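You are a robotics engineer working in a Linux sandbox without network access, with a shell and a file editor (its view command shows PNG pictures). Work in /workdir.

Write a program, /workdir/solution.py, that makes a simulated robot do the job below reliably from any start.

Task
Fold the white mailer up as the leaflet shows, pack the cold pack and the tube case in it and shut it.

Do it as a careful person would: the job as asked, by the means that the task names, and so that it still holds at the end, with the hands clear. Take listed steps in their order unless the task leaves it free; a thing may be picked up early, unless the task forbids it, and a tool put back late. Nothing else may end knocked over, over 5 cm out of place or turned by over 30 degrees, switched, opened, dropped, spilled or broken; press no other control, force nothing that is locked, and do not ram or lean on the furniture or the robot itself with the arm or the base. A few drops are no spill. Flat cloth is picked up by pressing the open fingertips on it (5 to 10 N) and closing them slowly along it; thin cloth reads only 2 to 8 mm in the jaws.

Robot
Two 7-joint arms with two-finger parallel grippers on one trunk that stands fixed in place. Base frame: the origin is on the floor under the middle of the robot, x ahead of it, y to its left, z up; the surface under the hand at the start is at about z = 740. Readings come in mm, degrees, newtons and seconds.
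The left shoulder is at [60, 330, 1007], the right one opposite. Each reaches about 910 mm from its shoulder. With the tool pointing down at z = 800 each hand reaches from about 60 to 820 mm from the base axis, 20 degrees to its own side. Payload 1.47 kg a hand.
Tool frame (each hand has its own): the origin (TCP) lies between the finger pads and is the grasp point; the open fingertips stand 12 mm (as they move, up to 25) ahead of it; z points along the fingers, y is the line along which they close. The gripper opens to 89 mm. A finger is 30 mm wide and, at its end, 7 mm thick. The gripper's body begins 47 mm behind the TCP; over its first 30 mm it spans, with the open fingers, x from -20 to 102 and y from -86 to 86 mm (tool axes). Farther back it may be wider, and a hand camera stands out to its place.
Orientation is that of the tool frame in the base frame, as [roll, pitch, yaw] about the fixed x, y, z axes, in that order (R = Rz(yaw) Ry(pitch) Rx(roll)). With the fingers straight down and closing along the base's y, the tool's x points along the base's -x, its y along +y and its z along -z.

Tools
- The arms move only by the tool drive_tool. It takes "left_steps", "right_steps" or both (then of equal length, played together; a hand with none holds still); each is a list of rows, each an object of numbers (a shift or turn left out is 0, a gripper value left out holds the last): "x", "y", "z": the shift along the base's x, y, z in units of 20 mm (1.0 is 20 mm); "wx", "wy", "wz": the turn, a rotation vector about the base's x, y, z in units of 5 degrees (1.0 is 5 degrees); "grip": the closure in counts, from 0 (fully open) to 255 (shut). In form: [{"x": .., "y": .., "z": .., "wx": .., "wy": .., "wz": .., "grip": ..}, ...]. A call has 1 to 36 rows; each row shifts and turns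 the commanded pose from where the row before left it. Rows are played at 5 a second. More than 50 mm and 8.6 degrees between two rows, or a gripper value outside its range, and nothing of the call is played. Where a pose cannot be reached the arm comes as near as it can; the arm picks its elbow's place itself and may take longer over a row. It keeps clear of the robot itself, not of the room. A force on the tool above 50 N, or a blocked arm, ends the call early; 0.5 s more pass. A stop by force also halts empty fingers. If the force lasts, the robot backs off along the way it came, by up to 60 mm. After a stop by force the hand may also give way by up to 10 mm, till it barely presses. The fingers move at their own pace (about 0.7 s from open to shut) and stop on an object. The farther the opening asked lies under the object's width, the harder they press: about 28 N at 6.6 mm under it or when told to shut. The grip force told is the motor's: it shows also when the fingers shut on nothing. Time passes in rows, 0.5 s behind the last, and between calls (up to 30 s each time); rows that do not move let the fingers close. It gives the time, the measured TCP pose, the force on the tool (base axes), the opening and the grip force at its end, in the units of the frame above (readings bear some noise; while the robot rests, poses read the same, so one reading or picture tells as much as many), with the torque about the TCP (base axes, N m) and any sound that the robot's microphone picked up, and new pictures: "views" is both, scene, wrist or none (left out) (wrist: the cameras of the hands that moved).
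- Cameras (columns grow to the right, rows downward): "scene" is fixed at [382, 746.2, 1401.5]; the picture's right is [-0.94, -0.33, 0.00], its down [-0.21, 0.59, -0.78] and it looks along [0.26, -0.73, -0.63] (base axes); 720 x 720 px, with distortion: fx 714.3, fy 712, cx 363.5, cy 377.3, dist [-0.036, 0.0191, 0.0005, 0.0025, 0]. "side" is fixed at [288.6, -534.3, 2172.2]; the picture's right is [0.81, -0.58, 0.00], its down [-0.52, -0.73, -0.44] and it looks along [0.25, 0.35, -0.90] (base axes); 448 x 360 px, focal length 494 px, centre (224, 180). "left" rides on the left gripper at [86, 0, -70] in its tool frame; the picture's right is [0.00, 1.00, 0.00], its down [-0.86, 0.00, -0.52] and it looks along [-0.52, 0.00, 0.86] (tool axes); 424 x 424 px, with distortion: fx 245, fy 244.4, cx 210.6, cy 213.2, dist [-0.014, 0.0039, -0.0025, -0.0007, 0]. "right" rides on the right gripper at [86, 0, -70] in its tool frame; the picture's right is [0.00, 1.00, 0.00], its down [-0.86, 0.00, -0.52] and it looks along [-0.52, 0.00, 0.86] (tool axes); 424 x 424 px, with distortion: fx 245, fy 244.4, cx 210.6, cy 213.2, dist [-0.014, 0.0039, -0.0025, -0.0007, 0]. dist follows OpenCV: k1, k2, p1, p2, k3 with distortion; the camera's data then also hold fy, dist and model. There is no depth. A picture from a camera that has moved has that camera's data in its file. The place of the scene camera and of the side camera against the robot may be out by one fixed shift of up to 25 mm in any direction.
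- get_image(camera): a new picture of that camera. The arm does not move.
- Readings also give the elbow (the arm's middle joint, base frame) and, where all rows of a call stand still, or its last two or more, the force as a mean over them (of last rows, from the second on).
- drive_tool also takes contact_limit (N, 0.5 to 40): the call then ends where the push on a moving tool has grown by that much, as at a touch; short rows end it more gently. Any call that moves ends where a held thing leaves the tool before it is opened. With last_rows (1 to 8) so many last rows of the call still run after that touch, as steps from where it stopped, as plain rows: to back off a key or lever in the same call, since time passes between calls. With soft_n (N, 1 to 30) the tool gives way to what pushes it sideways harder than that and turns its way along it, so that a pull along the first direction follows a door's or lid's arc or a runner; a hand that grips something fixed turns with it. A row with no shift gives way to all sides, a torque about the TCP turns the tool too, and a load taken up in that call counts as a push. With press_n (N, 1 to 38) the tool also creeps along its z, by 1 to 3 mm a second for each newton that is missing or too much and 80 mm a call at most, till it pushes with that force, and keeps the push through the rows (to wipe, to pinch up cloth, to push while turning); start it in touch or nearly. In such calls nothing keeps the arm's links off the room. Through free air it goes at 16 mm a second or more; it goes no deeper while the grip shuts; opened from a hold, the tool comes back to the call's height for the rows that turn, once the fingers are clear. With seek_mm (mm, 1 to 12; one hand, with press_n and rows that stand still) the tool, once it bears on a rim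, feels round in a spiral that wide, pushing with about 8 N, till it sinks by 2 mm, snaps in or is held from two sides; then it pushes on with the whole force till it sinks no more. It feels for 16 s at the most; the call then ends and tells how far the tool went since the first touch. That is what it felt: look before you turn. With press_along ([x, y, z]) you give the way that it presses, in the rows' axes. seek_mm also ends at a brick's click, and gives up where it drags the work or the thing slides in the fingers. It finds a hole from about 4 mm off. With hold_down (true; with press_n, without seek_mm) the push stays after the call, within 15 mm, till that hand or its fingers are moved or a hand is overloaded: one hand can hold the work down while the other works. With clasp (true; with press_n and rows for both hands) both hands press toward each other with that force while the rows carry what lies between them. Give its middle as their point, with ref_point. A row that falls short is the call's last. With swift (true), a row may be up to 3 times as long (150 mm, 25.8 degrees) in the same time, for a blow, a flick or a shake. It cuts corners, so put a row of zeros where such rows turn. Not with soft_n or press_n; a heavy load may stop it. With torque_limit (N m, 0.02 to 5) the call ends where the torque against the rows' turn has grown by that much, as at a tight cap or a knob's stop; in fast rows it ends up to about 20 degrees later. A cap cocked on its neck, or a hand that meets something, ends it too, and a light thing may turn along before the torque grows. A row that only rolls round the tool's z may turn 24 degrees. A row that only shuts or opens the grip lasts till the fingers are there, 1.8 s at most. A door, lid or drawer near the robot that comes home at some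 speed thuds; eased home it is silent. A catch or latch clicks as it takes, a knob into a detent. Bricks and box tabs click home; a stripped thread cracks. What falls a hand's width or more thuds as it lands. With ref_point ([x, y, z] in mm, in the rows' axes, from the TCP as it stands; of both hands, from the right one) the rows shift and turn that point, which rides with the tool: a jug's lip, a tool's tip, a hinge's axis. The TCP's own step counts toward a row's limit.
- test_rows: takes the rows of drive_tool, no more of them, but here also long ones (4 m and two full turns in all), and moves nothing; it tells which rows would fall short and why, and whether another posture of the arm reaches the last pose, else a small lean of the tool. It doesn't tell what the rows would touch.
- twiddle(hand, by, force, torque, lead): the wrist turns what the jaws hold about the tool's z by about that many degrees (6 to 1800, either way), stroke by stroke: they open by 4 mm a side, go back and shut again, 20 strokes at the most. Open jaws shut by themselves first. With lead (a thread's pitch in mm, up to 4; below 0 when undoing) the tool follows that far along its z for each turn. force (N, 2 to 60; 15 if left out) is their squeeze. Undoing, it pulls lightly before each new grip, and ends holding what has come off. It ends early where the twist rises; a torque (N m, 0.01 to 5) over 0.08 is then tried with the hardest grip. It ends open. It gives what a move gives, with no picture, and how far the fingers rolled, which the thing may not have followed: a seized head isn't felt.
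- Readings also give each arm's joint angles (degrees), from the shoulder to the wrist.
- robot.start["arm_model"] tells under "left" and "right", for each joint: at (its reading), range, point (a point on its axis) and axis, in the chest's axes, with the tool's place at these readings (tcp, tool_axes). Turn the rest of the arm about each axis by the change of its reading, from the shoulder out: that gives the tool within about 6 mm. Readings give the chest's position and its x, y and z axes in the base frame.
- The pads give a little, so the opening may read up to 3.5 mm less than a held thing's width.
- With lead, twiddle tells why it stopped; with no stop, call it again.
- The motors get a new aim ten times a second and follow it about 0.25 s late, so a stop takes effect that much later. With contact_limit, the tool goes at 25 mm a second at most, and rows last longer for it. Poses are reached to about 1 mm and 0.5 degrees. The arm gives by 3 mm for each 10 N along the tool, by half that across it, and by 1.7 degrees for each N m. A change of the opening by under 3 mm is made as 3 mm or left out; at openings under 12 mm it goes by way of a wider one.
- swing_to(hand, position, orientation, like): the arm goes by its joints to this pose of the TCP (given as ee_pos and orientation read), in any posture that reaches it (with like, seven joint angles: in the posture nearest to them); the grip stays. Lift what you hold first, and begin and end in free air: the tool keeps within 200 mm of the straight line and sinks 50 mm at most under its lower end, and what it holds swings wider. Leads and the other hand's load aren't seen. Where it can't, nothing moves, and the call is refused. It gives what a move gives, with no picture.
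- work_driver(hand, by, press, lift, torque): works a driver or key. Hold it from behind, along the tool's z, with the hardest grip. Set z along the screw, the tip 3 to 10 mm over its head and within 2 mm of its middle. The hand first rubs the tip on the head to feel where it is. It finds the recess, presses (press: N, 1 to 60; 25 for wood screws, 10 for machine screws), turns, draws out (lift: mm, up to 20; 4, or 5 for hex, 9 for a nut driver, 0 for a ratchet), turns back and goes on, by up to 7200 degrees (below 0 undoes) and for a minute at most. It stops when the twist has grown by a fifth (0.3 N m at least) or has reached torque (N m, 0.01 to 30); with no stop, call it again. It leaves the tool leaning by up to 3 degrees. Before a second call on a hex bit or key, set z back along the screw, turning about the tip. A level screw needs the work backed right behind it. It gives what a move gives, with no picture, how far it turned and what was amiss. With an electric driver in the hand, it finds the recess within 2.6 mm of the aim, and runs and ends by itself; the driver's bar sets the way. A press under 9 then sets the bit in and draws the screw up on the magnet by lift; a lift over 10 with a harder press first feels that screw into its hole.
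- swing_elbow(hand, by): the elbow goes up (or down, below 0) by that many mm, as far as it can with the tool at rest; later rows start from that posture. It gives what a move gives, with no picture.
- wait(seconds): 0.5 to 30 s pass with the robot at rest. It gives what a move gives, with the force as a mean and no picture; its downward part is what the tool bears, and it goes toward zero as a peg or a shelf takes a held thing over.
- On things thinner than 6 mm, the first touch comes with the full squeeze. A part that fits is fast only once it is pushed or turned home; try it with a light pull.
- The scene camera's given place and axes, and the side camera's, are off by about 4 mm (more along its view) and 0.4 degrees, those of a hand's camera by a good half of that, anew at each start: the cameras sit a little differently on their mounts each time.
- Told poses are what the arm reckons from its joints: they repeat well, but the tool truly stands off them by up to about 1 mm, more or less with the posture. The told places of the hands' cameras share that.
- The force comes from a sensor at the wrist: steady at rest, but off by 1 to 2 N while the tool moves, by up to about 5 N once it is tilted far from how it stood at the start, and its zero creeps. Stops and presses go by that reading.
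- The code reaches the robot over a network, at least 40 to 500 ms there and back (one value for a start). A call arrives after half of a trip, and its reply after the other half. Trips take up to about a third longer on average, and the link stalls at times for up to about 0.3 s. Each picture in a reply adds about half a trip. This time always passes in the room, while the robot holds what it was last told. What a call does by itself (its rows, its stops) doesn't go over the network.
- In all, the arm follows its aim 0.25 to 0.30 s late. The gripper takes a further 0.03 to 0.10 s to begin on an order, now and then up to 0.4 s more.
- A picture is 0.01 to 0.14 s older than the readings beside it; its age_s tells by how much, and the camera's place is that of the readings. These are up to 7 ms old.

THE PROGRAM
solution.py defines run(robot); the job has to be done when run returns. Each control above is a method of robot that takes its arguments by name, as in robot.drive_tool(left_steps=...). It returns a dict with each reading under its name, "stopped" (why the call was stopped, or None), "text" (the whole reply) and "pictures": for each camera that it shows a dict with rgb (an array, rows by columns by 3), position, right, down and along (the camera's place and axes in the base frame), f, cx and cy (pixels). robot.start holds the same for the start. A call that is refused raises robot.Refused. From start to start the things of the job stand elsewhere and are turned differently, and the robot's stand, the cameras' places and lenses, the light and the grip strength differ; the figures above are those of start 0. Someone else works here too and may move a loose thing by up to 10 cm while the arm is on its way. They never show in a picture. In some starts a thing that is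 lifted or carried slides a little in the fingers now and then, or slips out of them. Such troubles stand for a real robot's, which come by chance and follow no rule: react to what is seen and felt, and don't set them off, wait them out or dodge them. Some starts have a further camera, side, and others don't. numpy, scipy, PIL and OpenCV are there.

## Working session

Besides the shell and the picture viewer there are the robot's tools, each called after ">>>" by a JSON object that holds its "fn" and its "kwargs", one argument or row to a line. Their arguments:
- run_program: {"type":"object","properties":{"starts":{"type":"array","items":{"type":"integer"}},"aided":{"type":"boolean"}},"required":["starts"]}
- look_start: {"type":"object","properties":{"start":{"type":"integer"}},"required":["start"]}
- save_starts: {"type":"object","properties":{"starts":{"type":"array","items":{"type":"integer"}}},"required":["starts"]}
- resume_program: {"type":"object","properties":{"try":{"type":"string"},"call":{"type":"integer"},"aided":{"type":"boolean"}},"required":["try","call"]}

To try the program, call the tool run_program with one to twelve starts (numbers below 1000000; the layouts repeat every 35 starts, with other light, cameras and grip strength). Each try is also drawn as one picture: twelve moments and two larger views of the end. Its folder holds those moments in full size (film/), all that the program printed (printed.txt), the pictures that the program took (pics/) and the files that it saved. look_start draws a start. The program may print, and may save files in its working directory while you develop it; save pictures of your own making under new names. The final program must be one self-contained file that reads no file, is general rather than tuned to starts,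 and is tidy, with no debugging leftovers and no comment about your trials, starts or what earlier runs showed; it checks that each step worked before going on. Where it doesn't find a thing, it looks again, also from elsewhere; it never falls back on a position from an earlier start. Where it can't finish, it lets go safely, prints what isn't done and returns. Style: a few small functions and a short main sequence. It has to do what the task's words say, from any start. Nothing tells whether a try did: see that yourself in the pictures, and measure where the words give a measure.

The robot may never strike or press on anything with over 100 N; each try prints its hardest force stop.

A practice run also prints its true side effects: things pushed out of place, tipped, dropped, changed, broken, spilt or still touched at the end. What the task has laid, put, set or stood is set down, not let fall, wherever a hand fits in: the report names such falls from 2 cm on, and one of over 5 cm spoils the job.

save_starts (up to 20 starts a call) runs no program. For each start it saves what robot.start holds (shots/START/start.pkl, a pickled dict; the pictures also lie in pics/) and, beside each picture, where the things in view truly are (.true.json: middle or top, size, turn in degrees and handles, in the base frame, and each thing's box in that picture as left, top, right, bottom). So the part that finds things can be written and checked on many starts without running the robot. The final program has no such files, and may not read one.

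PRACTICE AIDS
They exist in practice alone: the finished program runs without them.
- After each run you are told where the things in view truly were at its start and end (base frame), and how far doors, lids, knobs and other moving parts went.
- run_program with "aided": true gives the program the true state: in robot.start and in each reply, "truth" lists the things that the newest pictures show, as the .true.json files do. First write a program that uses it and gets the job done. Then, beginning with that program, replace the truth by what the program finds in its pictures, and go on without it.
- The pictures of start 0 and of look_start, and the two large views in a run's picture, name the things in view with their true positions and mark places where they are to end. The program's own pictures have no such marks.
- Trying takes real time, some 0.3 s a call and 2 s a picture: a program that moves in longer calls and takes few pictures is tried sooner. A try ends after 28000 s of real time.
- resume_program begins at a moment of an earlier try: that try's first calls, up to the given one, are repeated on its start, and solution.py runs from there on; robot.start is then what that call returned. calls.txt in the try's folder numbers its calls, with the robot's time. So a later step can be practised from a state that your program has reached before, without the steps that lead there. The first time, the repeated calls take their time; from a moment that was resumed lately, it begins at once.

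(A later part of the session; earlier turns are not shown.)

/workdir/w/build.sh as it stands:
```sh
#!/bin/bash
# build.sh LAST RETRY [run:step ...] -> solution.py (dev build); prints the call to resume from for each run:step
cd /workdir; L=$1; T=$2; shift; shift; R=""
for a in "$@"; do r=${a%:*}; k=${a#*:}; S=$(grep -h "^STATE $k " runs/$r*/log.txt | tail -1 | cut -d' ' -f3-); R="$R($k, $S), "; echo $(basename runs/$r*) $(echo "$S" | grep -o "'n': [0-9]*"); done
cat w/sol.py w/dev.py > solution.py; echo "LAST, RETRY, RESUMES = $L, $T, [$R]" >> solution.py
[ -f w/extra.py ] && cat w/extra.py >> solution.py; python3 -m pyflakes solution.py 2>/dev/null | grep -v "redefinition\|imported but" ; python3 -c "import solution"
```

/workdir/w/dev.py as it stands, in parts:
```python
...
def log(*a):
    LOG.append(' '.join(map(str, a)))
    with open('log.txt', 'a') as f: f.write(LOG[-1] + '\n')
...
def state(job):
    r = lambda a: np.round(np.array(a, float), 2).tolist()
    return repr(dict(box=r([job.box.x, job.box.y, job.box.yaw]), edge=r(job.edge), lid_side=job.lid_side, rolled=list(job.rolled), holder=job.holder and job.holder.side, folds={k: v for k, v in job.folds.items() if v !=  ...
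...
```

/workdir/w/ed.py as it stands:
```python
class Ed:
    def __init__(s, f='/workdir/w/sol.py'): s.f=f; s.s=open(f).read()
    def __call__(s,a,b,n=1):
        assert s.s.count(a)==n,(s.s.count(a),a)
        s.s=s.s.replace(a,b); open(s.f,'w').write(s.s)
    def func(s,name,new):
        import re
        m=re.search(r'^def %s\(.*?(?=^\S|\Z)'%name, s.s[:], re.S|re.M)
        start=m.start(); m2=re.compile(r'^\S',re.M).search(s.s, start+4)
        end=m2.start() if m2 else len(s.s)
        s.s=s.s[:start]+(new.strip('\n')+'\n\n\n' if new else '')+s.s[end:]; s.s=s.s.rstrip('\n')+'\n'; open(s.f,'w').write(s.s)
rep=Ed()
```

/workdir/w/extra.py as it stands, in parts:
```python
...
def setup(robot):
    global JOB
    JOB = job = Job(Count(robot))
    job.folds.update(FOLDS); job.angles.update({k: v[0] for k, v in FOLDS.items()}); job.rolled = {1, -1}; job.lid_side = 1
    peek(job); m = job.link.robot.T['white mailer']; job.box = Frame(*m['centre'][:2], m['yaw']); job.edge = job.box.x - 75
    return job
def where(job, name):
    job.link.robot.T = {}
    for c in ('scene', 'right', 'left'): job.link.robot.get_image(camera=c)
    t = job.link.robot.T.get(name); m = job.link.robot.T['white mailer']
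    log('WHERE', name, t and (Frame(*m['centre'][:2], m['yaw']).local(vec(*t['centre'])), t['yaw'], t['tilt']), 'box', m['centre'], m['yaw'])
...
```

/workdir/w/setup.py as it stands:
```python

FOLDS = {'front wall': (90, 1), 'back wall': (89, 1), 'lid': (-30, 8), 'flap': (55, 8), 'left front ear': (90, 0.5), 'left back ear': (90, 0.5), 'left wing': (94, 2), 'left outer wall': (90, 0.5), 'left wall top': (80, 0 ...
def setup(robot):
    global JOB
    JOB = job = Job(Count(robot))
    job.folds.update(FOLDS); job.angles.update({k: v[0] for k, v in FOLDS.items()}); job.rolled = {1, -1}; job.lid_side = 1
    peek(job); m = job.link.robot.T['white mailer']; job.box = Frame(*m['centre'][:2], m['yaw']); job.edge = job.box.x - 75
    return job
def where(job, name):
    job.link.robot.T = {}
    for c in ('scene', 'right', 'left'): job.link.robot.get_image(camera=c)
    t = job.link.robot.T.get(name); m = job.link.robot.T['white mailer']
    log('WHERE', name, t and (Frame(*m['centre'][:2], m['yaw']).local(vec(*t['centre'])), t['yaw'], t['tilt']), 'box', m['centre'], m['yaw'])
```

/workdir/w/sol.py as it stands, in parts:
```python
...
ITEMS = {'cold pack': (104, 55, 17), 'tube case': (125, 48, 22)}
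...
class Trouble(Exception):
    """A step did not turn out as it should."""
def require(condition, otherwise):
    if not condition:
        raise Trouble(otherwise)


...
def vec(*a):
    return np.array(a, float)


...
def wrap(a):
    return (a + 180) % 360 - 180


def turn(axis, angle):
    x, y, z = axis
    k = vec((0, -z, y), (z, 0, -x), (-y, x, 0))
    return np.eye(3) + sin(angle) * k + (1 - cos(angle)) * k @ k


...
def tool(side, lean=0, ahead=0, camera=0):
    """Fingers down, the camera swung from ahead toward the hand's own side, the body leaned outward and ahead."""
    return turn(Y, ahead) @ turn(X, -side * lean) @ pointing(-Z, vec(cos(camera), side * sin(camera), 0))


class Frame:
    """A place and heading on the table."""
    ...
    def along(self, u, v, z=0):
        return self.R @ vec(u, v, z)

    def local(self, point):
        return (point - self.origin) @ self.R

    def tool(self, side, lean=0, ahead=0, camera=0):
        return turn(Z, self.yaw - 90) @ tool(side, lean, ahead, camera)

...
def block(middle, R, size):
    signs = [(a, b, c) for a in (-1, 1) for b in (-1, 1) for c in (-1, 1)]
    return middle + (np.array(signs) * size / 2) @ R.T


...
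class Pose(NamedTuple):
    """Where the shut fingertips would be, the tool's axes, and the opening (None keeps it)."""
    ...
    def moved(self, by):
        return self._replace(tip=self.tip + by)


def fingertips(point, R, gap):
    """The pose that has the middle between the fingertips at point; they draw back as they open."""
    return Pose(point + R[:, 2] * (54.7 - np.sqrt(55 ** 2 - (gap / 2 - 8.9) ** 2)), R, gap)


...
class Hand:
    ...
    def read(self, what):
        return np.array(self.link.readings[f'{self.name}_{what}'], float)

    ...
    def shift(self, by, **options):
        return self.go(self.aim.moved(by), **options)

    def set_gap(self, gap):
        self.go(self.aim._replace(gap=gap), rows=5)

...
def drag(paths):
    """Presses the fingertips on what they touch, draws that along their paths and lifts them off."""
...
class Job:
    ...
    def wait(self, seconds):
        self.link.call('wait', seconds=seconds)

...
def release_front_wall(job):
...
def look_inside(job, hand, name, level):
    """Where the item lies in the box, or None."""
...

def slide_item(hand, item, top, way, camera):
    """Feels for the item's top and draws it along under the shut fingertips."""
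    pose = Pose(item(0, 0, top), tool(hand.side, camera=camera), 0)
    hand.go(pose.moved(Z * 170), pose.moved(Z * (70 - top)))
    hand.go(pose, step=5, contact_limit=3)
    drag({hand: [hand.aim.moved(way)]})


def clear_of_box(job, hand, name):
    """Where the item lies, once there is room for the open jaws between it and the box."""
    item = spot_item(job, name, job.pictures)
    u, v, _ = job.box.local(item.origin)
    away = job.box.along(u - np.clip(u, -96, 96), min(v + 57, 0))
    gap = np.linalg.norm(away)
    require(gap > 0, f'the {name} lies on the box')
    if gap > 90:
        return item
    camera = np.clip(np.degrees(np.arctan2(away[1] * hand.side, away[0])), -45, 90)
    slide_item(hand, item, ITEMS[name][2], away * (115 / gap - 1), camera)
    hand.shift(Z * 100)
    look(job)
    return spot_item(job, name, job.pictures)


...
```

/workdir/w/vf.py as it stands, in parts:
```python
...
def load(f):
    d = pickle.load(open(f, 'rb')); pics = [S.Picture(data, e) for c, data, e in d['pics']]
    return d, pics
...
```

```bash
cd /workdir/w; python3 - <<'E'
from ed import rep
rep.func('slide_item','''
def slide_item(hand, item, top, goal, camera):
    """Feels for the item's top and draws it to goal under the shut fingertips."""
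    pose = Pose(item(0, 0, top), tool(hand.side, camera=camera), 0)
    hand.go(pose.moved(Z * 170), pose.moved(Z * (70 - top)))
    hand.go(pose, step=5, contact_limit=3)
    swung = turn(Z, wrap(2 * (goal.yaw - item.yaw)) / 2)
    drag({hand: [Pose(hand.aim.tip + goal.origin - item.origin, swung @ pose.R)]})
    hand.shift(Z * 100)
''')
rep('''    camera = np.clip(np.degrees(np.arctan2(away[1] * hand.side, away[0])), -45, 90)
    slide_item(hand, item, ITEMS[name][2], away * (115 / gap - 1), camera)
    hand.shift(Z * 100)
''','''    goal = Frame(*(item.origin + away * (115 / gap - 1))[:2], item.yaw)
    slide_item(hand, item, ITEMS[name][2], goal, np.clip(np.degrees(np.arctan2(away[1] * hand.side, away[0])), -45, 90))
''')
rep.func('pack','''
def in_lids_way(box, name, item):
    u, v, _ = box.local(block(item.origin, item.R, ITEMS[name])).T
    return np.abs(u).max() > 80 or v.min() < -48


def pack(job, name, side, level):
    hand = job.hands[side]
    release_front_wall(job)
    for _ in range(4):
        item = look_inside(job, hand, name, level)
        if not item:
            put_in(job, hand, name, level)
        elif in_lids_way(job.box, name, item):
            require(job.box.x > job.edge + 50, 'the box stands too close to the edge')
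            slide_item(hand, item, level + ITEMS[name][2], Frame(*job.box(0, -3, 0)[:2], job.box.yaw), 90)
        else:
            return
    raise Trouble(f'the {name} does not come to lie in the box')
''')
E
python3 lint.py sol.py; cd ..; python3 - <<'E'
import json,glob
starts={103:(-98,-45),104:(-75,-36),84:(-62,-25),90:(-52,-98),98:(-44,-75),92:(-36,-62),72:(-25,-52),74:(-57,-57)}
tab=[]
for s,V in starts.items():
    for f in sorted(glob.glob(f'/workdir/shots/{s%35}/**/*scene*.true.json',recursive=True))[:1]:
        T=json.load(open(f)); T=T if isinstance(T,list) else T.get('things',T)
        m=[t for t in T if t['name']=='white mailer'][0]; tab.append((m['centre'][:2],V))
print(tab)
src=open('/workdir/w/setup.py').read()+'''
DROPS = %r
_go, _put_in, DROPPED = Hand.go, put_in, set()
def put_in(job, hand, name, level):
    def go(s, *poses, **o):
        if len(poses) == 5 and o.get('carrying') and name not in DROPPED:
            DROPPED.add(name); Hand.go = _go
            c = [t for t in job.link.robot.start['truth'] if t['name'] == 'white mailer'][0]['centre'][:2]
            V = min(DROPS, key=lambda d: np.linalg.norm(vec(*d[0]) - c))[1][name == 'tube case']
            _go(s, *poses[:2], poses[2].moved(job.box.along(15 * hand.side, V + 40)), **o)
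            s.set_gap(ITEMS[name][1] + 2); job.wait(1); log('DROP', name, V); where(job, name)
            log('STATE', 20 + (name == 'tube case'), state(job))
            raise Trouble('dropped on purpose')
        return _go(s, *poses, **o)
    Hand.go = go
    try: _put_in(job, hand, name, level)
    finally: Hand.go = _go
'''%tab
open('/workdir/w/extra.py','w').write(src)
E
w/build.sh 20 True
```

```text
unused run
[([512.0, 25.0], (-98, -45)), ([598.0, 111.0], (-75, -36)), ([544.0, 140.0], (-62, -25)), ([555.0, -69.0], (-52, -98)), ([430.0, -35.0], (-44, -75)), ([523.0, 208.0], (-36, -62)), ([548.0, -116.0], (-25, -52)), ([406.0, -47.0], (-57, -57))]
```

>>> {"fn": "run_program", "kwargs": {
  "starts": [103,104,84,90,98,92,72,74],
  "aided": true
}}

```text
start 103: the program ran to its end; ended at 770 s after 371 calls; force stops 0; side effects: tube case was dropped, not set down; tube case was let fall 5 cm into its place; picture: runs/076_start103/film.png
truly, at the start (base frame, mm): white mailer middle [512.0, 25.0, 741.0], turned -114.0 degrees; cold pack middle [600.0, 400.0, 748.0], turned -18.0 degrees; white mailer inside top [515.0, 24.0, 743.0], turned -114.0 degrees; tube case middle [730.0, -301.0, 751.0], turned 87.0 degrees; white mailer left front ear middle [482.0, 164.0, 741.0], turned to -0.0 degrees (shut 90.0, open 0.0); white mailer front wall middle [434.0, 60.0, 741.0], turned to 0.0 degrees (shut 90.0, open 0.0); white mailer left outer wall middle [563.0, 139.0, 741.0], turned to -0.0 degrees (shut 90.0, open 0.0); white mailer left wall top middle [577.0, 171.0, 741.0], turned to 0.0 degrees (shut 90.0, open 0.0); white mailer left inner wall middle [591.0, 202.0, 741.0], turned to 0.0 degrees (shut 90.0, open 0.0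); white mailer left back ear middle [635.0, 95.0, 741.0], turned to 0.0 degrees (shut 90.0, open 0.0); white mailer right front ear middle [388.0, -44.0, 741.0], turned to -0.0 degrees (shut 90.0, open 0.0); white mailer back wall middle [590.0, -10.0, 741.0], turned to -0.0 degrees (shut 90.0, open 0.0); white mailer right outer wall middle [461.0, -89.0, 741.0], turned to -0.0 degrees (shut 90.0, open 0.0)
truly, at the end (base frame, mm): white mailer middle [463.0, 0.0, 741.0], turned 90.0 degrees; cold pack middle [466.0, 4.0, 751.0], turned 90.0 degrees; white mailer inside top [459.0, 0.0, 743.0], turned 90.0 degrees; tube case middle [453.0, -8.0, 771.0], turned 108.0 degrees; white mailer right wall top middle [463.0, 90.0, 805.0], turned to 80.1 degrees (shut 90.0, open 0.0); white mailer left wall top middle [463.0, -90.0, 805.0], turned to 80.2 degrees (shut 90.0, open 0.0); white mailer right lid wing middle [461.0, 82.0, 779.0], turned to 89.1 degrees (shut 90.0, open 0.0); white mailer right back ear middle [433.0, 90.0, 771.0], turned to 89.5 degrees (shut 90.0, open 0.0); white mailer left lid wing middle [462.0, -80.0, 779.0], turned to 95.8 degrees (shut 90.0, open 0.0); white mailer left back ear middle [433.0, -90.0, 771.0], turned to 89.5 degrees (shut 90.0, open 0.0); white mailer right outer wall middle [463.0, 93.0, 773.0], turned to 89.6 degrees (shut 90.0, open 0.0); white mailer left outer wall middle [463.0, -94.0, 773.0], turned to 89.6 degrees (shut 90.0, open 0.0); white mailer right inner wall middle [463.0, 86.0, 775.0], turned to 99.2 degrees (shut 90.0, open 0.0); white mailer left inner wall middle [463.0, -87.0, 775.0], turned to 99.1 degrees (shut 90.0, open 0.0); white mailer right front ear middle [493.0, 90.0, 772.0], turned to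 89.5 degrees (shut 90.0, open 0.0); white mailer lid middle [462.0, 0.0, 802.0], turned to 91.3 degrees (shut 90.0, open 0.0)
truly, parts that move: white mailer left front ear turns from 90 (shut) to 0 (open) degrees: -0 at the start, -7.3 to 160.8 on the way, 89.5 at the end; white mailer front wall turns from 90 (shut) to 0 (open) degrees: 0 at the start, 0 to 138.3 on the way, 89.2 at the end; white mailer left outer wall turns from 90 (shut) to 0 (open) degrees: -0 at the start, -0 to 90.3 on the way, 89.6 at the end; white mailer left wall top turns from 90 (shut) to 0 (open) degrees: 0 at the start, 0 to 98.1 on the way, 80.2 at the end; white mailer left inner wall turns from 90 (shut) to 0 (open) degrees: 0 at the start, 0 to 110.7 on the way, 99.1 at the end; white mailer left back ear turns from 90 (shut) to 0 (open) degrees: 0 at the start, -27.9 to 167.9 on the way, 89.5 at the end; white mailer right front ear turns from 90 (shut) to 0 (open) degrees: -0 at the start, -7.3 to 161.9 on the way, 89.5 at the end; white mailer back wall turns from 90 (shut) to 0 (open) degrees: -0 at the start, -0.1 to 146.5 on the way, 91.2 at the end
pack: dropped on purpose
pack: dropped on purpose
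done; calls 371

start 104: the program ran to its end; ended at 882 s after 442 calls; force stops 0; side effects: none; picture: runs/076_start104/film.png
truly, at the start (base frame, mm): white mailer middle [598.0, 111.0, 741.0], turned 145.0 degrees; cold pack middle [593.0, 363.0, 748.0], turned 100.0 degrees; white mailer inside top [595.0, 108.0, 743.0], turned 145.0 degrees; tube case middle [451.0, -317.0, 751.0], turned 132.0 degrees; white mailer tuck flap middle [455.0, -93.0, 741.0], turned to -0.0 degrees (shut 90.0, open 0.0); white mailer right front ear middle [553.0, 245.0, 741.0], turned to -0.0 degrees (shut 90.0, open 0.0); white mailer lid middle [501.0, -28.0, 741.0], turned to -0.0 degrees (shut 90.0, open 0.0); white mailer left lid wing middle [587.0, -88.0, 741.0], turned to 0.0 degrees (shut 90.0, open 0.0); white mailer right lid wing middle [414.0, 32.0, 741.0], turned to 0.0 degrees (shut 90.0, open 0.0); white mailer right wall top middle [467.0, 203.0, 741.0], turned to 0.0 degrees (shut 90.0, open 0.0); white mailer right outer wall middle [495.0, 183.0, 741.0], turned to -0.0 degrees (shut 90.0, open 0.0); white mailer right inner wall middle [438.0, 222.0, 741.0], turned to 0.0 degrees (shut 90.0, open 0.0); white mailer front wall middle [646.0, 181.0, 741.0], turned to 0.0 degrees (shut 90.0, open 0.0); white mailer back wall middle [549.0, 41.0, 741.0], turned to -0.0 degrees (shut 90.0, open 0.0); white mailer left back ear middle [643.0, -23.0, 741.0], turned to 0.0 degrees (shut 90.0, open 0.0); white mailer right back ear middle [456.0, 108.0, 741.0], turned to 0.0 degrees (shut 90.0, open 0.0)
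truly, at the end (base frame, mm): white mailer middle [469.0, -3.0, 741.0], turned 90.0 degrees; cold pack middle [633.0, 11.0, 767.0], turned 89.0 degrees; white mailer inside top [465.0, -3.0, 743.0], turned 90.0 degrees; tube case middle [432.0, -460.0, 751.0], turned 132.0 degrees; white mailer tuck flap middle [370.0, -3.0, 921.0], turned to 48.1 degrees (shut 90.0, open 0.0); white mailer left lid wing middle [407.0, -82.0, 862.0], turned to 96.5 degrees (shut 90.0, open 0.0); white mailer front wall middle [523.0, -3.0, 773.0], turned to 90.5 degrees (shut 90.0, open 0.0); white mailer right lid wing middle [408.0, 79.0, 862.0], turned to 89.4 degrees (shut 90.0, open 0.0); white mailer right wall top middle [469.0, 87.0, 805.0], turned to 80.8 degrees (shut 90.0, open 0.0); white mailer left wall top middle [468.0, -93.0, 805.0], turned to 81.5 degrees (shut 90.0, open 0.0); white mailer lid middle [387.0, -3.0, 850.0], turned to -29.8 degrees (shut 90.0, open 0.0); white mailer right front ear middle [499.0, 87.0, 771.0], turned to 89.5 degrees (shut 90.0, open 0.0); white mailer left front ear middle [498.0, -93.0, 771.0], turned to 89.5 degrees (shut 90.0, open 0.0); white mailer right inner wall middle [469.0, 83.0, 775.0], turned to 98.5 degrees (shut 90.0, open 0.0); white mailer left inner wall middle [468.0, -90.0, 775.0], turned to 97.8 degrees (shut 90.0, open 0.0); white mailer right outer wall middle [469.0, 90.0, 773.0], turned to 89.6 degrees (shut 90.0, open 0.0)
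truly, parts that move: white mailer tuck flap turns from 90 (shut) to 0 (open) degrees: -0 at the start, -0 to 120.2 on the way, 48.1 at the end; white mailer right front ear turns from 90 (shut) to 0 (open) degrees: -0 at the start, -6.1 to 161.4 on the way, 89.5 at the end; white mailer lid turns from 90 (shut) to 0 (open) degrees: -0 at the start, -33.8 to 10.9 on the way, -29.8 at the end; white mailer left lid wing turns from 90 (shut) to 0 (open) degrees: 0 at the start, 0 to 172 on the way, 96.5 at the end; white mailer right lid wing turns from 90 (shut) to 0 (open) degrees: 0 at the start, -7.7 to 172 on the way, 89.4 at the end; white mailer right wall top turns from 90 (shut) to 0 (open) degrees: 0 at the start, 0 to 99.4 on the way, 80.8 at the end; white mailer right outer wall turns from 90 (shut) to 0 (open) degrees: -0 at the start, -0.4 to 90.3 on the way, 89.6 at the end; white mailer right inner wall turns from 90 (shut) to 0 (open) degrees: 0 at the start, 0 to 100 on the way, 98.5 at the end
pack: dropped on purpose
pack: the cold pack is not under the hand
pack: the cold pack is not under the hand
pack: the cold pack is not under the hand
pack: the cold pack is not under the hand
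pack: the cold pack is not under the hand
FAIL ['STEP 14 pack call 250 t 610.0'] AssertionError() | Traceback (most recent call last):

start 84: the program ran to its end; ended at 871 s after 422 calls; force stops 0; side effects: tube case was dropped, not set down; tube case was let fall 6 cm into its place; picture: runs/076_start84/film.png
truly, at the start (base frame, mm): white mailer middle [544.0, 140.0, 741.0], turned -49.0 degrees; cold pack middle [458.0, 399.0, 748.0], turned -68.0 degrees; white mailer inside top [547.0, 143.0, 743.0], turned -49.0 degrees; tube case middle [620.0, -237.0, 751.0], turned 170.0 degrees; white mailer left inner wall middle [417.0, 287.0, 741.0], turned to 0.0 degrees (shut 90.0, open 0.0); white mailer left wall top middle [439.0, 261.0, 741.0], turned to 0.0 degrees (shut 90.0, open 0.0); white mailer left outer wall middle [462.0, 235.0, 741.0], turned to -0.0 degrees (shut 90.0, open 0.0); white mailer left back ear middle [533.0, 281.0, 741.0], turned to 0.0 degrees (shut 90.0, open 0.0); white mailer left front ear middle [406.0, 171.0, 741.0], turned to -0.0 degrees (shut 90.0, open 0.0); white mailer left lid wing middle [603.0, 331.0, 741.0], turned to 0.0 degrees (shut 90.0, open 0.0); white mailer back wall middle [609.0, 196.0, 741.0], turned to -0.0 degrees (shut 90.0, open 0.0); white mailer lid middle [672.0, 251.0, 741.0], turned to -0.0 degrees (shut 90.0, open 0.0); white mailer front wall middle [479.0, 84.0, 741.0], turned to 0.0 degrees (shut 90.0, open 0.0); white mailer tuck flap middle [733.0, 303.0, 741.0], turned to -0.0 degrees (shut 90.0, open 0.0)
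truly, at the end (base frame, mm): white mailer middle [471.0, 0.0, 741.0], turned 90.0 degrees; cold pack middle [477.0, -4.0, 751.0], turned -90.0 degrees; white mailer inside top [467.0, 0.0, 743.0], turned 90.0 degrees; tube case middle [475.0, 1.0, 771.0], turned 90.0 degrees; white mailer right wall top middle [471.0, 90.0, 805.0], turned to 80.5 degrees (shut 90.0, open 0.0); white mailer left wall top middle [471.0, -90.0, 805.0], turned to 80.9 degrees (shut 90.0, open 0.0); white mailer right lid wing middle [470.0, 80.0, 779.0], turned to 96.2 degrees (shut 90.0, open 0.0); white mailer left lid wing middle [470.0, -82.0, 779.0], turned to 89.1 degrees (shut 90.0, open 0.0); white mailer right back ear middle [441.0, 90.0, 771.0], turned to 89.5 degrees (shut 90.0, open 0.0); white mailer left back ear middle [442.0, -90.0, 771.0], turned to 89.5 degrees (shut 90.0, open 0.0); white mailer right outer wall middle [471.0, 94.0, 773.0], turned to 89.6 degrees (shut 90.0, open 0.0); white mailer right inner wall middle [471.0, 86.0, 775.0], turned to 98.8 degrees (shut 90.0, open 0.0); white mailer left outer wall middle [471.0, -93.0, 773.0], turned to 89.6 degrees (shut 90.0, open 0.0); white mailer left inner wall middle [471.0, -86.0, 775.0], turned to 98.3 degrees (shut 90.0, open 0.0); white mailer right front ear middle [501.0, 90.0, 772.0], turned to 89.5 degrees (shut 90.0, open 0.0); white mailer lid middle [471.0, 0.0, 802.0], turned to 91.3 degrees (shut 90.0, open 0.0)
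truly, parts that move: white mailer left inner wall turns from 90 (shut) to 0 (open) degrees: 0 at the start, 0 to 108.1 on the way, 98.3 at the end; white mailer left wall top turns from 90 (shut) to 0 (open) degrees: 0 at the start, 0 to 99.1 on the way, 80.9 at the end; white mailer left outer wall turns from 90 (shut) to 0 (open) degrees: -0 at the start, -0.4 to 90.3 on the way, 89.6 at the end; white mailer left back ear turns from 90 (shut) to 0 (open) degrees: 0 at the start, -27.9 to 163.9 on the way, 89.5 at the end; white mailer left front ear turns from 90 (shut) to 0 (open) degrees: -0 at the start, -5.1 to 162.6 on the way, 89.5 at the end; white mailer left lid wing turns from 90 (shut) to 0 (open) degrees: 0 at the start, -7.2 to 172 on the way, 89.1 at the end; white mailer back wall turns from 90 (shut) to 0 (open) degrees: -0 at the start, -0.1 to 146.9 on the way, 91.2 at the end; white mailer lid turns from 90 (shut) to 0 (open) degrees: -0 at the start, -34.2 to 91.3 on the way, 91.3 at the end
pack: dropped on purpose
pack: dropped on purpose
done; calls 422

start 90: the program ran to its end; ended at 852 s after 408 calls; force stops 0; side effects: cold pack was dropped, not set down; cold pack was let fall 8 cm into its place; picture: runs/076_start90/film.png
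truly, at the start (base frame, mm): white mailer middle [555.0, -69.0, 741.0], turned -6.0 degrees; cold pack middle [691.0, 354.0, 748.0], turned 69.0 degrees; white mailer inside top [555.0, -65.0, 743.0], turned -6.0 degrees; tube case middle [467.0, -400.0, 751.0], turned 37.0 degrees; white mailer left front ear middle [433.0, -141.0, 741.0], turned to -0.0 degrees (shut 90.0, open 0.0); white mailer front wall middle [546.0, -154.0, 741.0], turned to 0.0 degrees (shut 90.0, open 0.0); white mailer left wall top middle [396.0, -52.0, 741.0], turned to -0.0 degrees (shut 90.0, open 0.0); white mailer left outer wall middle [431.0, -56.0, 741.0], turned to -0.0 degrees (shut 90.0, open 0.0); white mailer left inner wall middle [362.0, -49.0, 741.0], turned to -0.0 degrees (shut 90.0, open 0.0); white mailer right front ear middle [659.0, -165.0, 741.0], turned to -0.0 degrees (shut 90.0, open 0.0); white mailer left back ear middle [451.0, 26.0, 741.0], turned to 0.0 degrees (shut 90.0, open 0.0)
truly, at the end (base frame, mm): white mailer middle [473.0, 4.0, 741.0], turned 90.0 degrees; cold pack middle [458.0, 26.0, 751.0], turned 91.0 degrees; white mailer inside top [469.0, 4.0, 743.0], turned 90.0 degrees; tube case middle [477.0, 6.0, 771.0], turned -90.0 degrees; white mailer right wall top middle [474.0, 95.0, 805.0], turned to 80.9 degrees (shut 90.0, open 0.0); white mailer left wall top middle [473.0, -86.0, 805.0], turned to 80.4 degrees (shut 90.0, open 0.0); white mailer left lid wing middle [473.0, -78.0, 781.0], turned to 89.5 degrees (shut 90.0, open 0.0); white mailer right lid wing middle [474.0, 84.0, 781.0], turned to 96.4 degrees (shut 90.0, open 0.0); white mailer right back ear middle [444.0, 95.0, 771.0], turned to 89.5 degrees (shut 90.0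, open 0.0); white mailer left back ear middle [443.0, -86.0, 771.0], turned to 89.5 degrees (shut 90.0, open 0.0); white mailer right outer wall middle [474.0, 98.0, 773.0], turned to 89.6 degrees (shut 90.0, open 0.0); white mailer right inner wall middle [474.0, 91.0, 775.0], turned to 98.4 degrees (shut 90.0, open 0.0); white mailer left outer wall middle [473.0, -89.0, 773.0], turned to 89.6 degrees (shut 90.0, open 0.0); white mailer left inner wall middle [473.0, -82.0, 775.0], turned to 98.9 degrees (shut 90.0, open 0.0); white mailer lid middle [473.0, 4.0, 804.0], turned to 88.8 degrees (shut 90.0, open 0.0); white mailer right front ear middle [504.0, 94.0, 772.0], turned to 89.5 degrees (shut 90.0, open 0.0)
truly, parts that move: white mailer left front ear turns from 90 (shut) to 0 (open) degrees: -0 at the start, -6.8 to 158.9 on the way, 89.5 at the end; white mailer front wall turns from 90 (shut) to 0 (open) degrees: 0 at the start, 0 to 138 on the way, 89.1 at the end; white mailer left wall top turns from 90 (shut) to 0 (open) degrees: -0 at the start, -0 to 99.1 on the way, 80.4 at the end; white mailer left outer wall turns from 90 (shut) to 0 (open) degrees: -0 at the start, -0.6 to 90.3 on the way, 89.6 at the end; white mailer left inner wall turns from 90 (shut) to 0 (open) degrees: -0 at the start, -0 to 110.2 on the way, 98.9 at the end; white mailer right front ear turns from 90 (shut) to 0 (open) degrees: -0 at the start, -6.8 to 159.7 on the way, 89.5 at the end; white mailer left back ear turns from 90 (shut) to 0 (open) degrees: 0 at the start, -27.9 to 169.5 on the way, 89.5 at the end; white mailer right outer wall turns from 90 (shut) to 0 (open) degrees: -0 at the start, -0 to 90.4 on the way, 89.6 at the end
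pack: the cold pack is not under the hand
pack: dropped on purpose
pack: dropped on purpose
done; calls 408

start 98: the program ran to its end; ended at 881 s after 445 calls; force stops 0; side effects: cold pack was dropped, not set down; cold pack was let fall 8 cm into its place; picture: runs/076_start98/film.png
truly, at the start (base frame, mm): white mailer middle [430.0, -35.0, 741.0], turned -122.0 degrees; cold pack middle [400.0, 400.0, 748.0], turned -160.0 degrees; white mailer inside top [433.0, -37.0, 743.0], turned -122.0 degrees; tube case middle [521.0, -292.0, 751.0], turned -6.0 degrees; white mailer left front ear middle [419.0, 106.0, 741.0], turned to -0.0 degrees (shut 90.0, open 0.0); white mailer right back ear middle [440.0, -176.0, 741.0], turned to 0.0 degrees (shut 90.0, open 0.0); white mailer right wall top middle [344.0, -170.0, 741.0], turned to 0.0 degrees (shut 90.0, open 0.0); white mailer right outer wall middle [363.0, -140.0, 741.0], turned to -0.0 degrees (shut 90.0, open 0.0); white mailer left wall top middle [515.0, 101.0, 741.0], turned to 0.0 degrees (shut 90.0, open 0.0); white mailer left inner wall middle [533.0, 129.0, 741.0], turned to 0.0 degrees (shut 90.0, open 0.0); white mailer right inner wall middle [326.0, -199.0, 741.0], turned to 0.0 degrees (shut 90.0, open 0.0); white mailer right lid wing middle [517.0, -214.0, 741.0], turned to 0.0 degrees (shut 90.0, open 0.0); white mailer left outer wall middle [496.0, 71.0, 741.0], turned to -0.0 degrees (shut 90.0, open 0.0); white mailer back wall middle [502.0, -80.0, 741.0], turned to -0.0 degrees (shut 90.0, open 0.0); white mailer front wall middle [358.0, 11.0, 741.0], turned to 0.0 degrees (shut 90.0, open 0.0); white mailer right front ear middle [298.0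, -86.0, 741.0], turned to -0.0 degrees (shut 90.0, open 0.0)
truly, at the end (base frame, mm): white mailer middle [471.0, -4.0, 741.0], turned 91.0 degrees; cold pack middle [481.0, 11.0, 751.0], turned -93.0 degrees; white mailer inside top [467.0, -4.0, 743.0], turned 91.0 degrees; tube case middle [473.0, -4.0, 771.0], turned -88.0 degrees; white mailer right wall top middle [469.0, 87.0, 805.0], turned to 80.6 degrees (shut 90.0, open 0.0); white mailer left wall top middle [472.0, -94.0, 805.0], turned to 80.6 degrees (shut 90.0, open 0.0); white mailer right lid wing middle [468.0, 79.0, 779.0], turned to 89.1 degrees (shut 90.0, open 0.0); white mailer left lid wing middle [471.0, -83.0, 779.0], turned to 96.1 degrees (shut 90.0, open 0.0); white mailer left back ear middle [443.0, -94.0, 771.0], turned to 89.5 degrees (shut 90.0, open 0.0); white mailer right back ear middle [439.0, 86.0, 771.0], turned to 89.5 degrees (shut 90.0, open 0.0); white mailer right outer wall middle [469.0, 90.0, 773.0], turned to 89.6 degrees (shut 90.0, open 0.0); white mailer right inner wall middle [469.0, 83.0, 775.0], turned to 98.7 degrees (shut 90.0, open 0.0); white mailer left outer wall middle [473.0, -97.0, 773.0], turned to 89.6 degrees (shut 90.0, open 0.0); white mailer left inner wall middle [472.0, -90.0, 775.0], turned to 98.7 degrees (shut 90.0, open 0.0); white mailer lid middle [470.0, -4.0, 802.0], turned to 91.3 degrees (shut 90.0, open 0.0); white mailer right front ear middle [500.0, 87.0, 772.0], turned to 89.5 degrees (shut 90.0, open 0.0)
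truly, parts that move: white mailer left front ear turns from 90 (shut) to 0 (open) degrees: -0 at the start, -4.8 to 161.6 on the way, 89.5 at the end; white mailer right back ear turns from 90 (shut) to 0 (open) degrees: 0 at the start, -27.9 to 166.8 on the way, 89.5 at the end; white mailer right wall top turns from 90 (shut) to 0 (open) degrees: 0 at the start, -0.1 to 99.5 on the way, 80.6 at the end; white mailer right outer wall turns from 90 (shut) to 0 (open) degrees: -0 at the start, -0 to 90.4 on the way, 89.6 at the end; white mailer left wall top turns from 90 (shut) to 0 (open) degrees: 0 at the start, 0 to 99.3 on the way, 80.6 at the end; white mailer left inner wall turns from 90 (shut) to 0 (open) degrees: 0 at the start, 0 to 109.9 on the way, 98.7 at the end; white mailer right inner wall turns from 90 (shut) to 0 (open) degrees: 0 at the start, 0 to 110.2 on the way, 98.7 at the end; white mailer right lid wing turns from 90 (shut) to 0 (open) degrees: 0 at the start, -7.8 to 172 on the way, 89.1 at the end
pack: dropped on purpose
pack: the tube case is not under the hand
pack: dropped on purpose
done; calls 445

start 92: the program ran to its end; ended at 735 s after 366 calls; force stops 0; side effects: none; picture: runs/076_start92/film.png
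truly, at the start (base frame, mm): white mailer middle [523.0, 208.0, 741.0], turned 130.0 degrees; cold pack middle [442.0, 457.0, 748.0], turned 105.0 degrees; white mailer inside top [520.0, 205.0, 743.0], turned 130.0 degrees; tube case middle [444.0, -192.0, 751.0], turned 165.0 degrees; white mailer right front ear middle [514.0, 349.0, 741.0], turned to -0.0 degrees (shut 90.0, open 0.0); white mailer right inner wall middle [398.0, 357.0, 741.0], turned to 0.0 degrees (shut 90.0, open 0.0); white mailer left lid wing middle [460.0, 18.0, 741.0], turned to 0.0 degrees (shut 90.0, open 0.0); white mailer right wall top middle [420.0, 330.0, 741.0], turned to 0.0 degrees (shut 90.0, open 0.0); white mailer right outer wall middle [442.0, 304.0, 741.0], turned to -0.0 degrees (shut 90.0, open 0.0); white mailer left back ear middle [531.0, 67.0, 741.0], turned to 0.0 degrees (shut 90.0, open 0.0); white mailer lid middle [393.0, 99.0, 741.0], turned to -0.0 degrees (shut 90.0, open 0.0); white mailer tuck flap middle [331.0, 48.0, 741.0], turned to -0.0 degrees (shut 90.0, open 0.0); white mailer front wall middle [588.0, 262.0, 741.0], turned to 0.0 degrees (shut 90.0, open 0.0); white mailer back wall middle [457.0, 153.0, 741.0], turned to -0.0 degrees (shut 90.0, open 0.0); white mailer right back ear middle [385.0, 241.0, 741.0], turned to 0.0 degrees (shut 90.0, open 0.0); white mailer left wall top middle [625.0, 85.0, 741.0], turned to 0.0 degrees (shut 90.0, open 0.0)
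truly, at the end (base frame, mm): white mailer middle [462.0, -5.0, 741.0], turned 91.0 degrees; cold pack middle [455.0, 508.0, 748.0], turned 105.0 degrees; white mailer inside top [458.0, -5.0, 743.0], turned 91.0 degrees; tube case middle [613.0, -325.0, 751.0], turned 165.0 degrees; white mailer tuck flap middle [369.0, -7.0, 933.0], turned to 0.8 degrees (shut 90.0, open 0.0); white mailer lid middle [385.0, -7.0, 855.0], turned to -0.0 degrees (shut 90.0, open 0.0); white mailer left lid wing middle [387.0, -112.0, 855.0], turned to 0.2 degrees (shut 90.0, open 0.0); white mailer right lid wing middle [382.0, 99.0, 855.0], turned to 0.3 degrees (shut 90.0, open 0.0); white mailer front wall middle [520.0, -3.0, 772.0], turned to 82.4 degrees (shut 90.0, open 0.0); white mailer right front ear middle [494.0, 89.0, 774.0], turned to 82.3 degrees (shut 90.0, open 0.0); white mailer right back ear middle [423.0, 84.0, 776.0], turned to 91.3 degrees (shut 90.0, open 0.0); white mailer back wall middle [401.0, -6.0, 773.0], turned to 78.5 degrees (shut 90.0, open 0.0); white mailer left front ear middle [498.0, -95.0, 774.0], turned to 86.3 degrees (shut 90.0, open 0.0); white mailer left back ear middle [427.0, -92.0, 776.0], turned to 97.2 degrees (shut 90.0, open 0.0); white mailer left inner wall middle [466.0, -199.0, 742.0], turned to -0.0 degrees (shut 90.0, open 0.0); white mailer left wall top middle [466.0, -165.0, 742.0], turned to -0.0 degrees (shut 90.0, open 0.0)
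truly, parts that move: white mailer right front ear turns from 90 (shut) to 0 (open) degrees: -0 at the start, -6.9 to 160.9 on the way, 82.3 at the end; white mailer right inner wall turns from 90 (shut) to 0 (open) degrees: 0 at the start, 0 to 0 on the way, -0 at the end; white mailer left lid wing turns from 90 (shut) to 0 (open) degrees: 0 at the start, 0 to 0.3 on the way, 0.2 at the end; white mailer right wall top turns from 90 (shut) to 0 (open) degrees: 0 at the start, 0 to 0.1 on the way, 0 at the end; white mailer right outer wall turns from 90 (shut) to 0 (open) degrees: -0 at the start, -0 to 0.4 on the way, 0 at the end; white mailer left back ear turns from 90 (shut) to 0 (open) degrees: 0 at the start, -28.6 to 167.7 on the way, 97.2 at the end; white mailer lid turns from 90 (shut) to 0 (open) degrees: -0 at the start, -12.7 to 11 on the way, -0 at the end; white mailer tuck flap turns from 90 (shut) to 0 (open) degrees: -0 at the start, -0 to 3 on the way, 0.8 at the end
fold_ears: the right back ear is not folded
fold_ears: the right back ear is not folded
fold_ears: the right back ear is not folded
fold_ears: the right back ear is not folded
fold_ears: the right back ear is not folded
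fold_ears: the right back ear is not folded
FAIL ['STEP 6 fold_ears call 146 t 357.9'] AssertionError() | Traceback (most recent call last):

start 72: the program ran to its end; ended at 906 s after 403 calls; force stops 0; side effects: cold pack was dropped, not set down; cold pack was let fall 8 cm into its place; picture: runs/076_start72/film.png
truly, at the start (base frame, mm): white mailer middle [548.0, -116.0, 741.0], turned 146.0 degrees; cold pack middle [652.0, 297.0, 748.0], turned -84.0 degrees; white mailer inside top [546.0, -119.0, 743.0], turned 146.0 degrees; tube case middle [651.0, -489.0, 751.0], turned -12.0 degrees; white mailer right front ear middle [502.0, 18.0, 741.0], turned to -0.0 degrees (shut 90.0, open 0.0); white mailer right inner wall middle [388.0, -6.0, 741.0], turned to -0.0 degrees (shut 90.0, open 0.0); white mailer right wall top middle [416.0, -25.0, 741.0], turned to -0.0 degrees (shut 90.0, open 0.0); white mailer right outer wall middle [445.0, -45.0, 741.0], turned to -0.0 degrees (shut 90.0, open 0.0); white mailer front wall middle [596.0, -46.0, 741.0], turned to 0.0 degrees (shut 90.0, open 0.0); white mailer right back ear middle [407.0, -121.0, 741.0], turned to 0.0 degrees (shut 90.0, open 0.0); white mailer back wall middle [499.0, -186.0, 741.0], turned to -0.0 degrees (shut 90.0, open 0.0); white mailer right lid wing middle [365.0, -196.0, 741.0], turned to 0.0 degrees (shut 90.0, open 0.0); white mailer tuck flap middle [407.0, -322.0, 741.0], turned to -0.0 degrees (shut 90.0, open 0.0); white mailer left front ear middle [689.0, -111.0, 741.0], turned to -0.0 degrees (shut 90.0, open 0.0); white mailer left outer wall middle [651.0, -187.0, 741.0], turned to -0.0 degrees (shut 90.0, open 0.0); white mailer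 lid middle [452.0, -255.0, 741.0], turned to -0.0 degrees (shut 90.0, open 0.0)
truly, at the end (base frame, mm): white mailer middle [486.0, 5.0, 741.0], turned 79.0 degrees; cold pack middle [467.0, 20.0, 751.0], turned -100.0 degrees; white mailer inside top [482.0, 5.0, 743.0], turned 79.0 degrees; tube case middle [490.0, 6.0, 771.0], turned -101.0 degrees; white mailer left wall top middle [469.0, -84.0, 805.0], turned to 80.9 degrees (shut 90.0, open 0.0); white mailer right wall top middle [503.0, 93.0, 805.0], turned to 80.8 degrees (shut 90.0, open 0.0); white mailer left lid wing middle [470.0, -74.0, 779.0], turned to 95.7 degrees (shut 90.0, open 0.0); white mailer left outer wall middle [468.0, -87.0, 773.0], turned to 89.6 degrees (shut 90.0, open 0.0); white mailer left inner wall middle [470.0, -80.0, 775.0], turned to 98.4 degrees (shut 90.0, open 0.0); white mailer left back ear middle [440.0, -78.0, 771.0], turned to 89.5 degrees (shut 90.0, open 0.0); white mailer right back ear middle [474.0, 99.0, 771.0], turned to 89.5 degrees (shut 90.0, open 0.0); white mailer right lid wing middle [500.0, 86.0, 779.0], turned to 89.3 degrees (shut 90.0, open 0.0); white mailer left front ear middle [499.0, -90.0, 772.0], turned to 89.5 degrees (shut 90.0, open 0.0); white mailer right inner wall middle [502.0, 89.0, 775.0], turned to 98.5 degrees (shut 90.0, open 0.0); white mailer right outer wall middle [504.0, 96.0, 773.0], turned to 89.6 degrees (shut 90.0, open 0.0); white mailer lid middle [486.0, 5.0, 802.0], turned to 91.3 degrees (shut 90.0, open 0.0)
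truly, parts that move: white mailer right front ear turns from 90 (shut) to 0 (open) degrees: -0 at the start, -7 to 160.6 on the way, 89.5 at the end; white mailer right inner wall turns from 90 (shut) to 0 (open) degrees: -0 at the start, -0 to 108.2 on the way, 98.5 at the end; white mailer right wall top turns from 90 (shut) to 0 (open) degrees: -0 at the start, -0 to 98.9 on the way, 80.8 at the end; white mailer right outer wall turns from 90 (shut) to 0 (open) degrees: -0 at the start, -0.4 to 90.4 on the way, 89.6 at the end; white mailer front wall turns from 90 (shut) to 0 (open) degrees: 0 at the start, 0 to 138.1 on the way, 89.2 at the end; white mailer right back ear turns from 90 (shut) to 0 (open) degrees: 0 at the start, -27 to 162.6 on the way, 89.5 at the end; white mailer back wall turns from 90 (shut) to 0 (open) degrees: -0 at the start, -0.1 to 146.1 on the way, 91.2 at the end; white mailer right lid wing turns from 90 (shut) to 0 (open) degrees: 0 at the start, -6.6 to 172 on the way, 89.3 at the end
pack: dropped on purpose
pack: dropped on purpose
pack: the tube case is not in the jaws
done; calls 403

start 74: the program ran to its end; ended at 832 s after 434 calls; force stops 0; side effects: none; picture: runs/076_start74/film.png
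truly, at the start (base frame, mm): white mailer middle [406.0, -47.0, 741.0], turned -76.0 degrees; cold pack middle [601.0, 326.0, 748.0], turned 172.0 degrees; white mailer inside top [410.0, -46.0, 743.0], turned -76.0 degrees; tube case middle [483.0, -349.0, 751.0], turned -6.0 degrees; white mailer right inner wall middle [454.0, -235.0, 741.0], turned to 0.0 degrees (shut 90.0, open 0.0); white mailer right wall top middle [446.0, -201.0, 741.0], turned to 0.0 degrees (shut 90.0, open 0.0); white mailer right outer wall middle [437.0, -168.0, 741.0], turned to -0.0 degrees (shut 90.0, open 0.0); white mailer right front ear middle [353.0, -178.0, 741.0], turned to -0.0 degrees (shut 90.0, open 0.0); white mailer right back ear middle [516.0, -136.0, 741.0], turned to 0.0 degrees (shut 90.0, open 0.0); white mailer left inner wall middle [357.0, 141.0, 741.0], turned to 0.0 degrees (shut 90.0, open 0.0); white mailer left back ear middle [459.0, 85.0, 741.0], turned to 0.0 degrees (shut 90.0, open 0.0); white mailer left wall top middle [366.0, 108.0, 741.0], turned to 0.0 degrees (shut 90.0, open 0.0); white mailer left outer wall middle [375.0, 74.0, 741.0], turned to -0.0 degrees (shut 90.0, open 0.0); white mailer left lid wing middle [544.0, 98.0, 741.0], turned to 0.0 degrees (shut 90.0, open 0.0); white mailer right lid wing middle [596.0, -106.0, 741.0], turned to 0.0 degrees (shut 90.0, open 0.0); white mailer front wall middle [323.0, -68.0, 741.0], turned to 0.0 degrees (shut 90.0, open 0.0)
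truly, at the end (base frame, mm): white mailer middle [470.0, 1.0, 741.0], turned 90.0 degrees; cold pack middle [638.0, 21.0, 767.0], turned -89.0 degrees; white mailer inside top [466.0, 1.0, 743.0], turned 90.0 degrees; tube case middle [484.0, -464.0, 751.0], turned -6.0 degrees; white mailer tuck flap middle [368.0, 1.0, 921.0], turned to 47.7 degrees (shut 90.0, open 0.0); white mailer left lid wing middle [407.0, -82.0, 861.0], turned to 89.0 degrees (shut 90.0, open 0.0); white mailer front wall middle [523.0, 1.0, 773.0], turned to 90.4 degrees (shut 90.0, open 0.0); white mailer right wall top middle [469.0, 91.0, 805.0], turned to 80.0 degrees (shut 90.0, open 0.0); leaflet middle [867.0, 7.0, 873.0], turned -92.0 degrees; white mailer right lid wing middle [407.0, 80.0, 861.0], turned to 96.2 degrees (shut 90.0, open 0.0); white mailer right front ear middle [499.0, 91.0, 771.0], turned to 89.5 degrees (shut 90.0, open 0.0); white mailer left wall top middle [470.0, -89.0, 805.0], turned to 80.6 degrees (shut 90.0, open 0.0); white mailer lid middle [387.0, 1.0, 849.0], turned to -30.8 degrees (shut 90.0, open 0.0); white mailer left front ear middle [500.0, -89.0, 771.0], turned to 89.5 degrees (shut 90.0, open 0.0); white mailer right inner wall middle [469.0, 87.0, 775.0], turned to 99.2 degrees (shut 90.0, open 0.0); white mailer right outer wall middle [469.0, 95.0, 773.0], turned to 89.6 degrees (shut 90.0, open 0.0)
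truly, parts that move: white mailer right inner wall turns from 90 (shut) to 0 (open) degrees: 0 at the start, 0 to 109.1 on the way, 99.2 at the end; white mailer right wall top turns from 90 (shut) to 0 (open) degrees: 0 at the start, 0 to 99 on the way, 80 at the end; white mailer right outer wall turns from 90 (shut) to 0 (open) degrees: -0 at the start, -0 to 90.4 on the way, 89.6 at the end; white mailer right front ear turns from 90 (shut) to 0 (open) degrees: -0 at the start, -6.9 to 160.2 on the way, 89.5 at the end; white mailer right back ear turns from 90 (shut) to 0 (open) degrees: 0 at the start, -27.9 to 167.1 on the way, 89.5 at the end; white mailer left inner wall turns from 90 (shut) to 0 (open) degrees: 0 at the start, 0 to 108.2 on the way, 98.7 at the end; white mailer left back ear turns from 90 (shut) to 0 (open) degrees: 0 at the start, -27.9 to 167.9 on the way, 89.5 at the end; white mailer left wall top turns from 90 (shut) to 0 (open) degrees: 0 at the start, 0 to 99.3 on the way, 80.6 at the end
pack: dropped on purpose
pack: the cold pack is not where it was
pack: the cold pack is not under the hand
pack: the cold pack is not under the hand
pack: the cold pack is not where it was
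pack: the cold pack is not under the hand
FAIL ['STEP 14 pack call 250 t 591.3'] AssertionError() | Traceback (most recent call last):
```

```bash
cd /workdir; for f in runs/076_*/log.txt; do echo "== $f $(grep -o 'edge [0-9.]* s [-0-9]*' $f | head -1)"; grep "^DROP\|^WHERE\|^TROUBLE\|^FAIL\|past front" $f | grep -v "on purpose" | cut -c1-130 | uniq -c | head -14; done
```

```text
== runs/076_start103/log.txt edge 346.0 s -1
      1   past front wall 60 0.98 true 82.3
      1 DROP cold pack -98
      1 WHERE cold pack (array([ 18., -97.,   8.]), 88.0, 0) box [466.0, -1.0, 741.0] 90.0
      1 DROP tube case -45
      1 WHERE tube case (array([-7., 10., 31.]), 108.0, 180) box [462.0, 0.0, 741.0] 90.0
== runs/076_start104/log.txt edge 347.3 s -1
      1   past front wall 60 0.98 true 82.0
      1 DROP cold pack -75
      1 WHERE cold pack (array([  15., -102.,   27.]), 89.0, 90) box [469.0, -3.0, 741.0] 90.0
      5 TROUBLE Trouble('the cold pack is not under the hand')
      1 FAIL Traceback (most recent call last):
== runs/076_start72/log.txt edge 396.2 s -1
      1   past front wall 60 0.97 true 82.2
      1 DROP cold pack -25
      1 WHERE cold pack (array([13., 21., 11.]), -91.0, 180) box [479.0, 3.0, 741.0] 90.0
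      1 DROP tube case -52
      1 WHERE tube case (array([-14., -53.,  75.]), -90.0, 0) box [479.0, 3.0, 741.0] 90.0
      1 TROUBLE Trouble('the tube case is not in the jaws')
== runs/076_start74/log.txt edge 295.9 s 1
      1   past front wall 60 0.68 true 82.2
      1 DROP cold pack -57
      1 WHERE cold pack (array([ 20., -85.,  27.]), -88.0, 90) box [470.0, 1.0, 741.0] 90.0
      1 TROUBLE Trouble('the cold pack is not where it was')
      2 TROUBLE Trouble('the cold pack is not under the hand')
      1 TROUBLE Trouble('the cold pack is not where it was')
      1 TROUBLE Trouble('the cold pack is not under the hand')
      1 FAIL Traceback (most recent call last):
== runs/076_start84/log.txt edge 346.1 s 1
      1   past front wall 60 0.87 true 81.6
      1 DROP cold pack -62
      1 WHERE cold pack (array([   9. , -116.2,    8. ]), -86.0, 180) box [471.0, 1.0, 741.0] 91.0
      1 DROP tube case -25
      1 WHERE tube case (array([ -9., -22.,  31.]), 94.0, 0) box [470.0, 0.0, 741.0] 90.0
== runs/076_start90/log.txt edge 346.0 s 1
      1   past front wall 60 0.86 true 82.1
      1 TROUBLE Trouble('the cold pack is not under the hand')
      1 DROP cold pack -52
      1 WHERE cold pack (array([20.8, 14.4, 11. ]), 91.0, 180) box [471.0, 5.0, 741.0] 89.0
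      1 DROP tube case -98
      1 WHERE tube case (array([-10.3, -98.2,  11. ]), -95.0, 0) box [471.0, 5.0, 741.0] 89.0
== runs/076_start92/log.txt edge 297.6 s -1
      1   past front wall 60 0.98 true 82.0
      6 TROUBLE Trouble('the right back ear is not folded')
      1 FAIL Traceback (most recent call last):
== runs/076_start98/log.txt edge 295.7 s -1
      1   past front wall 60 0.95 true 81.5
      1 DROP cold pack -44
      1 WHERE cold pack (array([ 13.8, -10.2,  11. ]), -93.0, 180) box [470.0, -3.0, 741.0] 91.0
      1 TROUBLE Trouble('the tube case is not under the hand')
      1 DROP tube case -75
      1 WHERE tube case (array([-17.4, -79.7,  25. ]), -89.0, 46) box [470.0, -4.0, 741.0] 91.0
```

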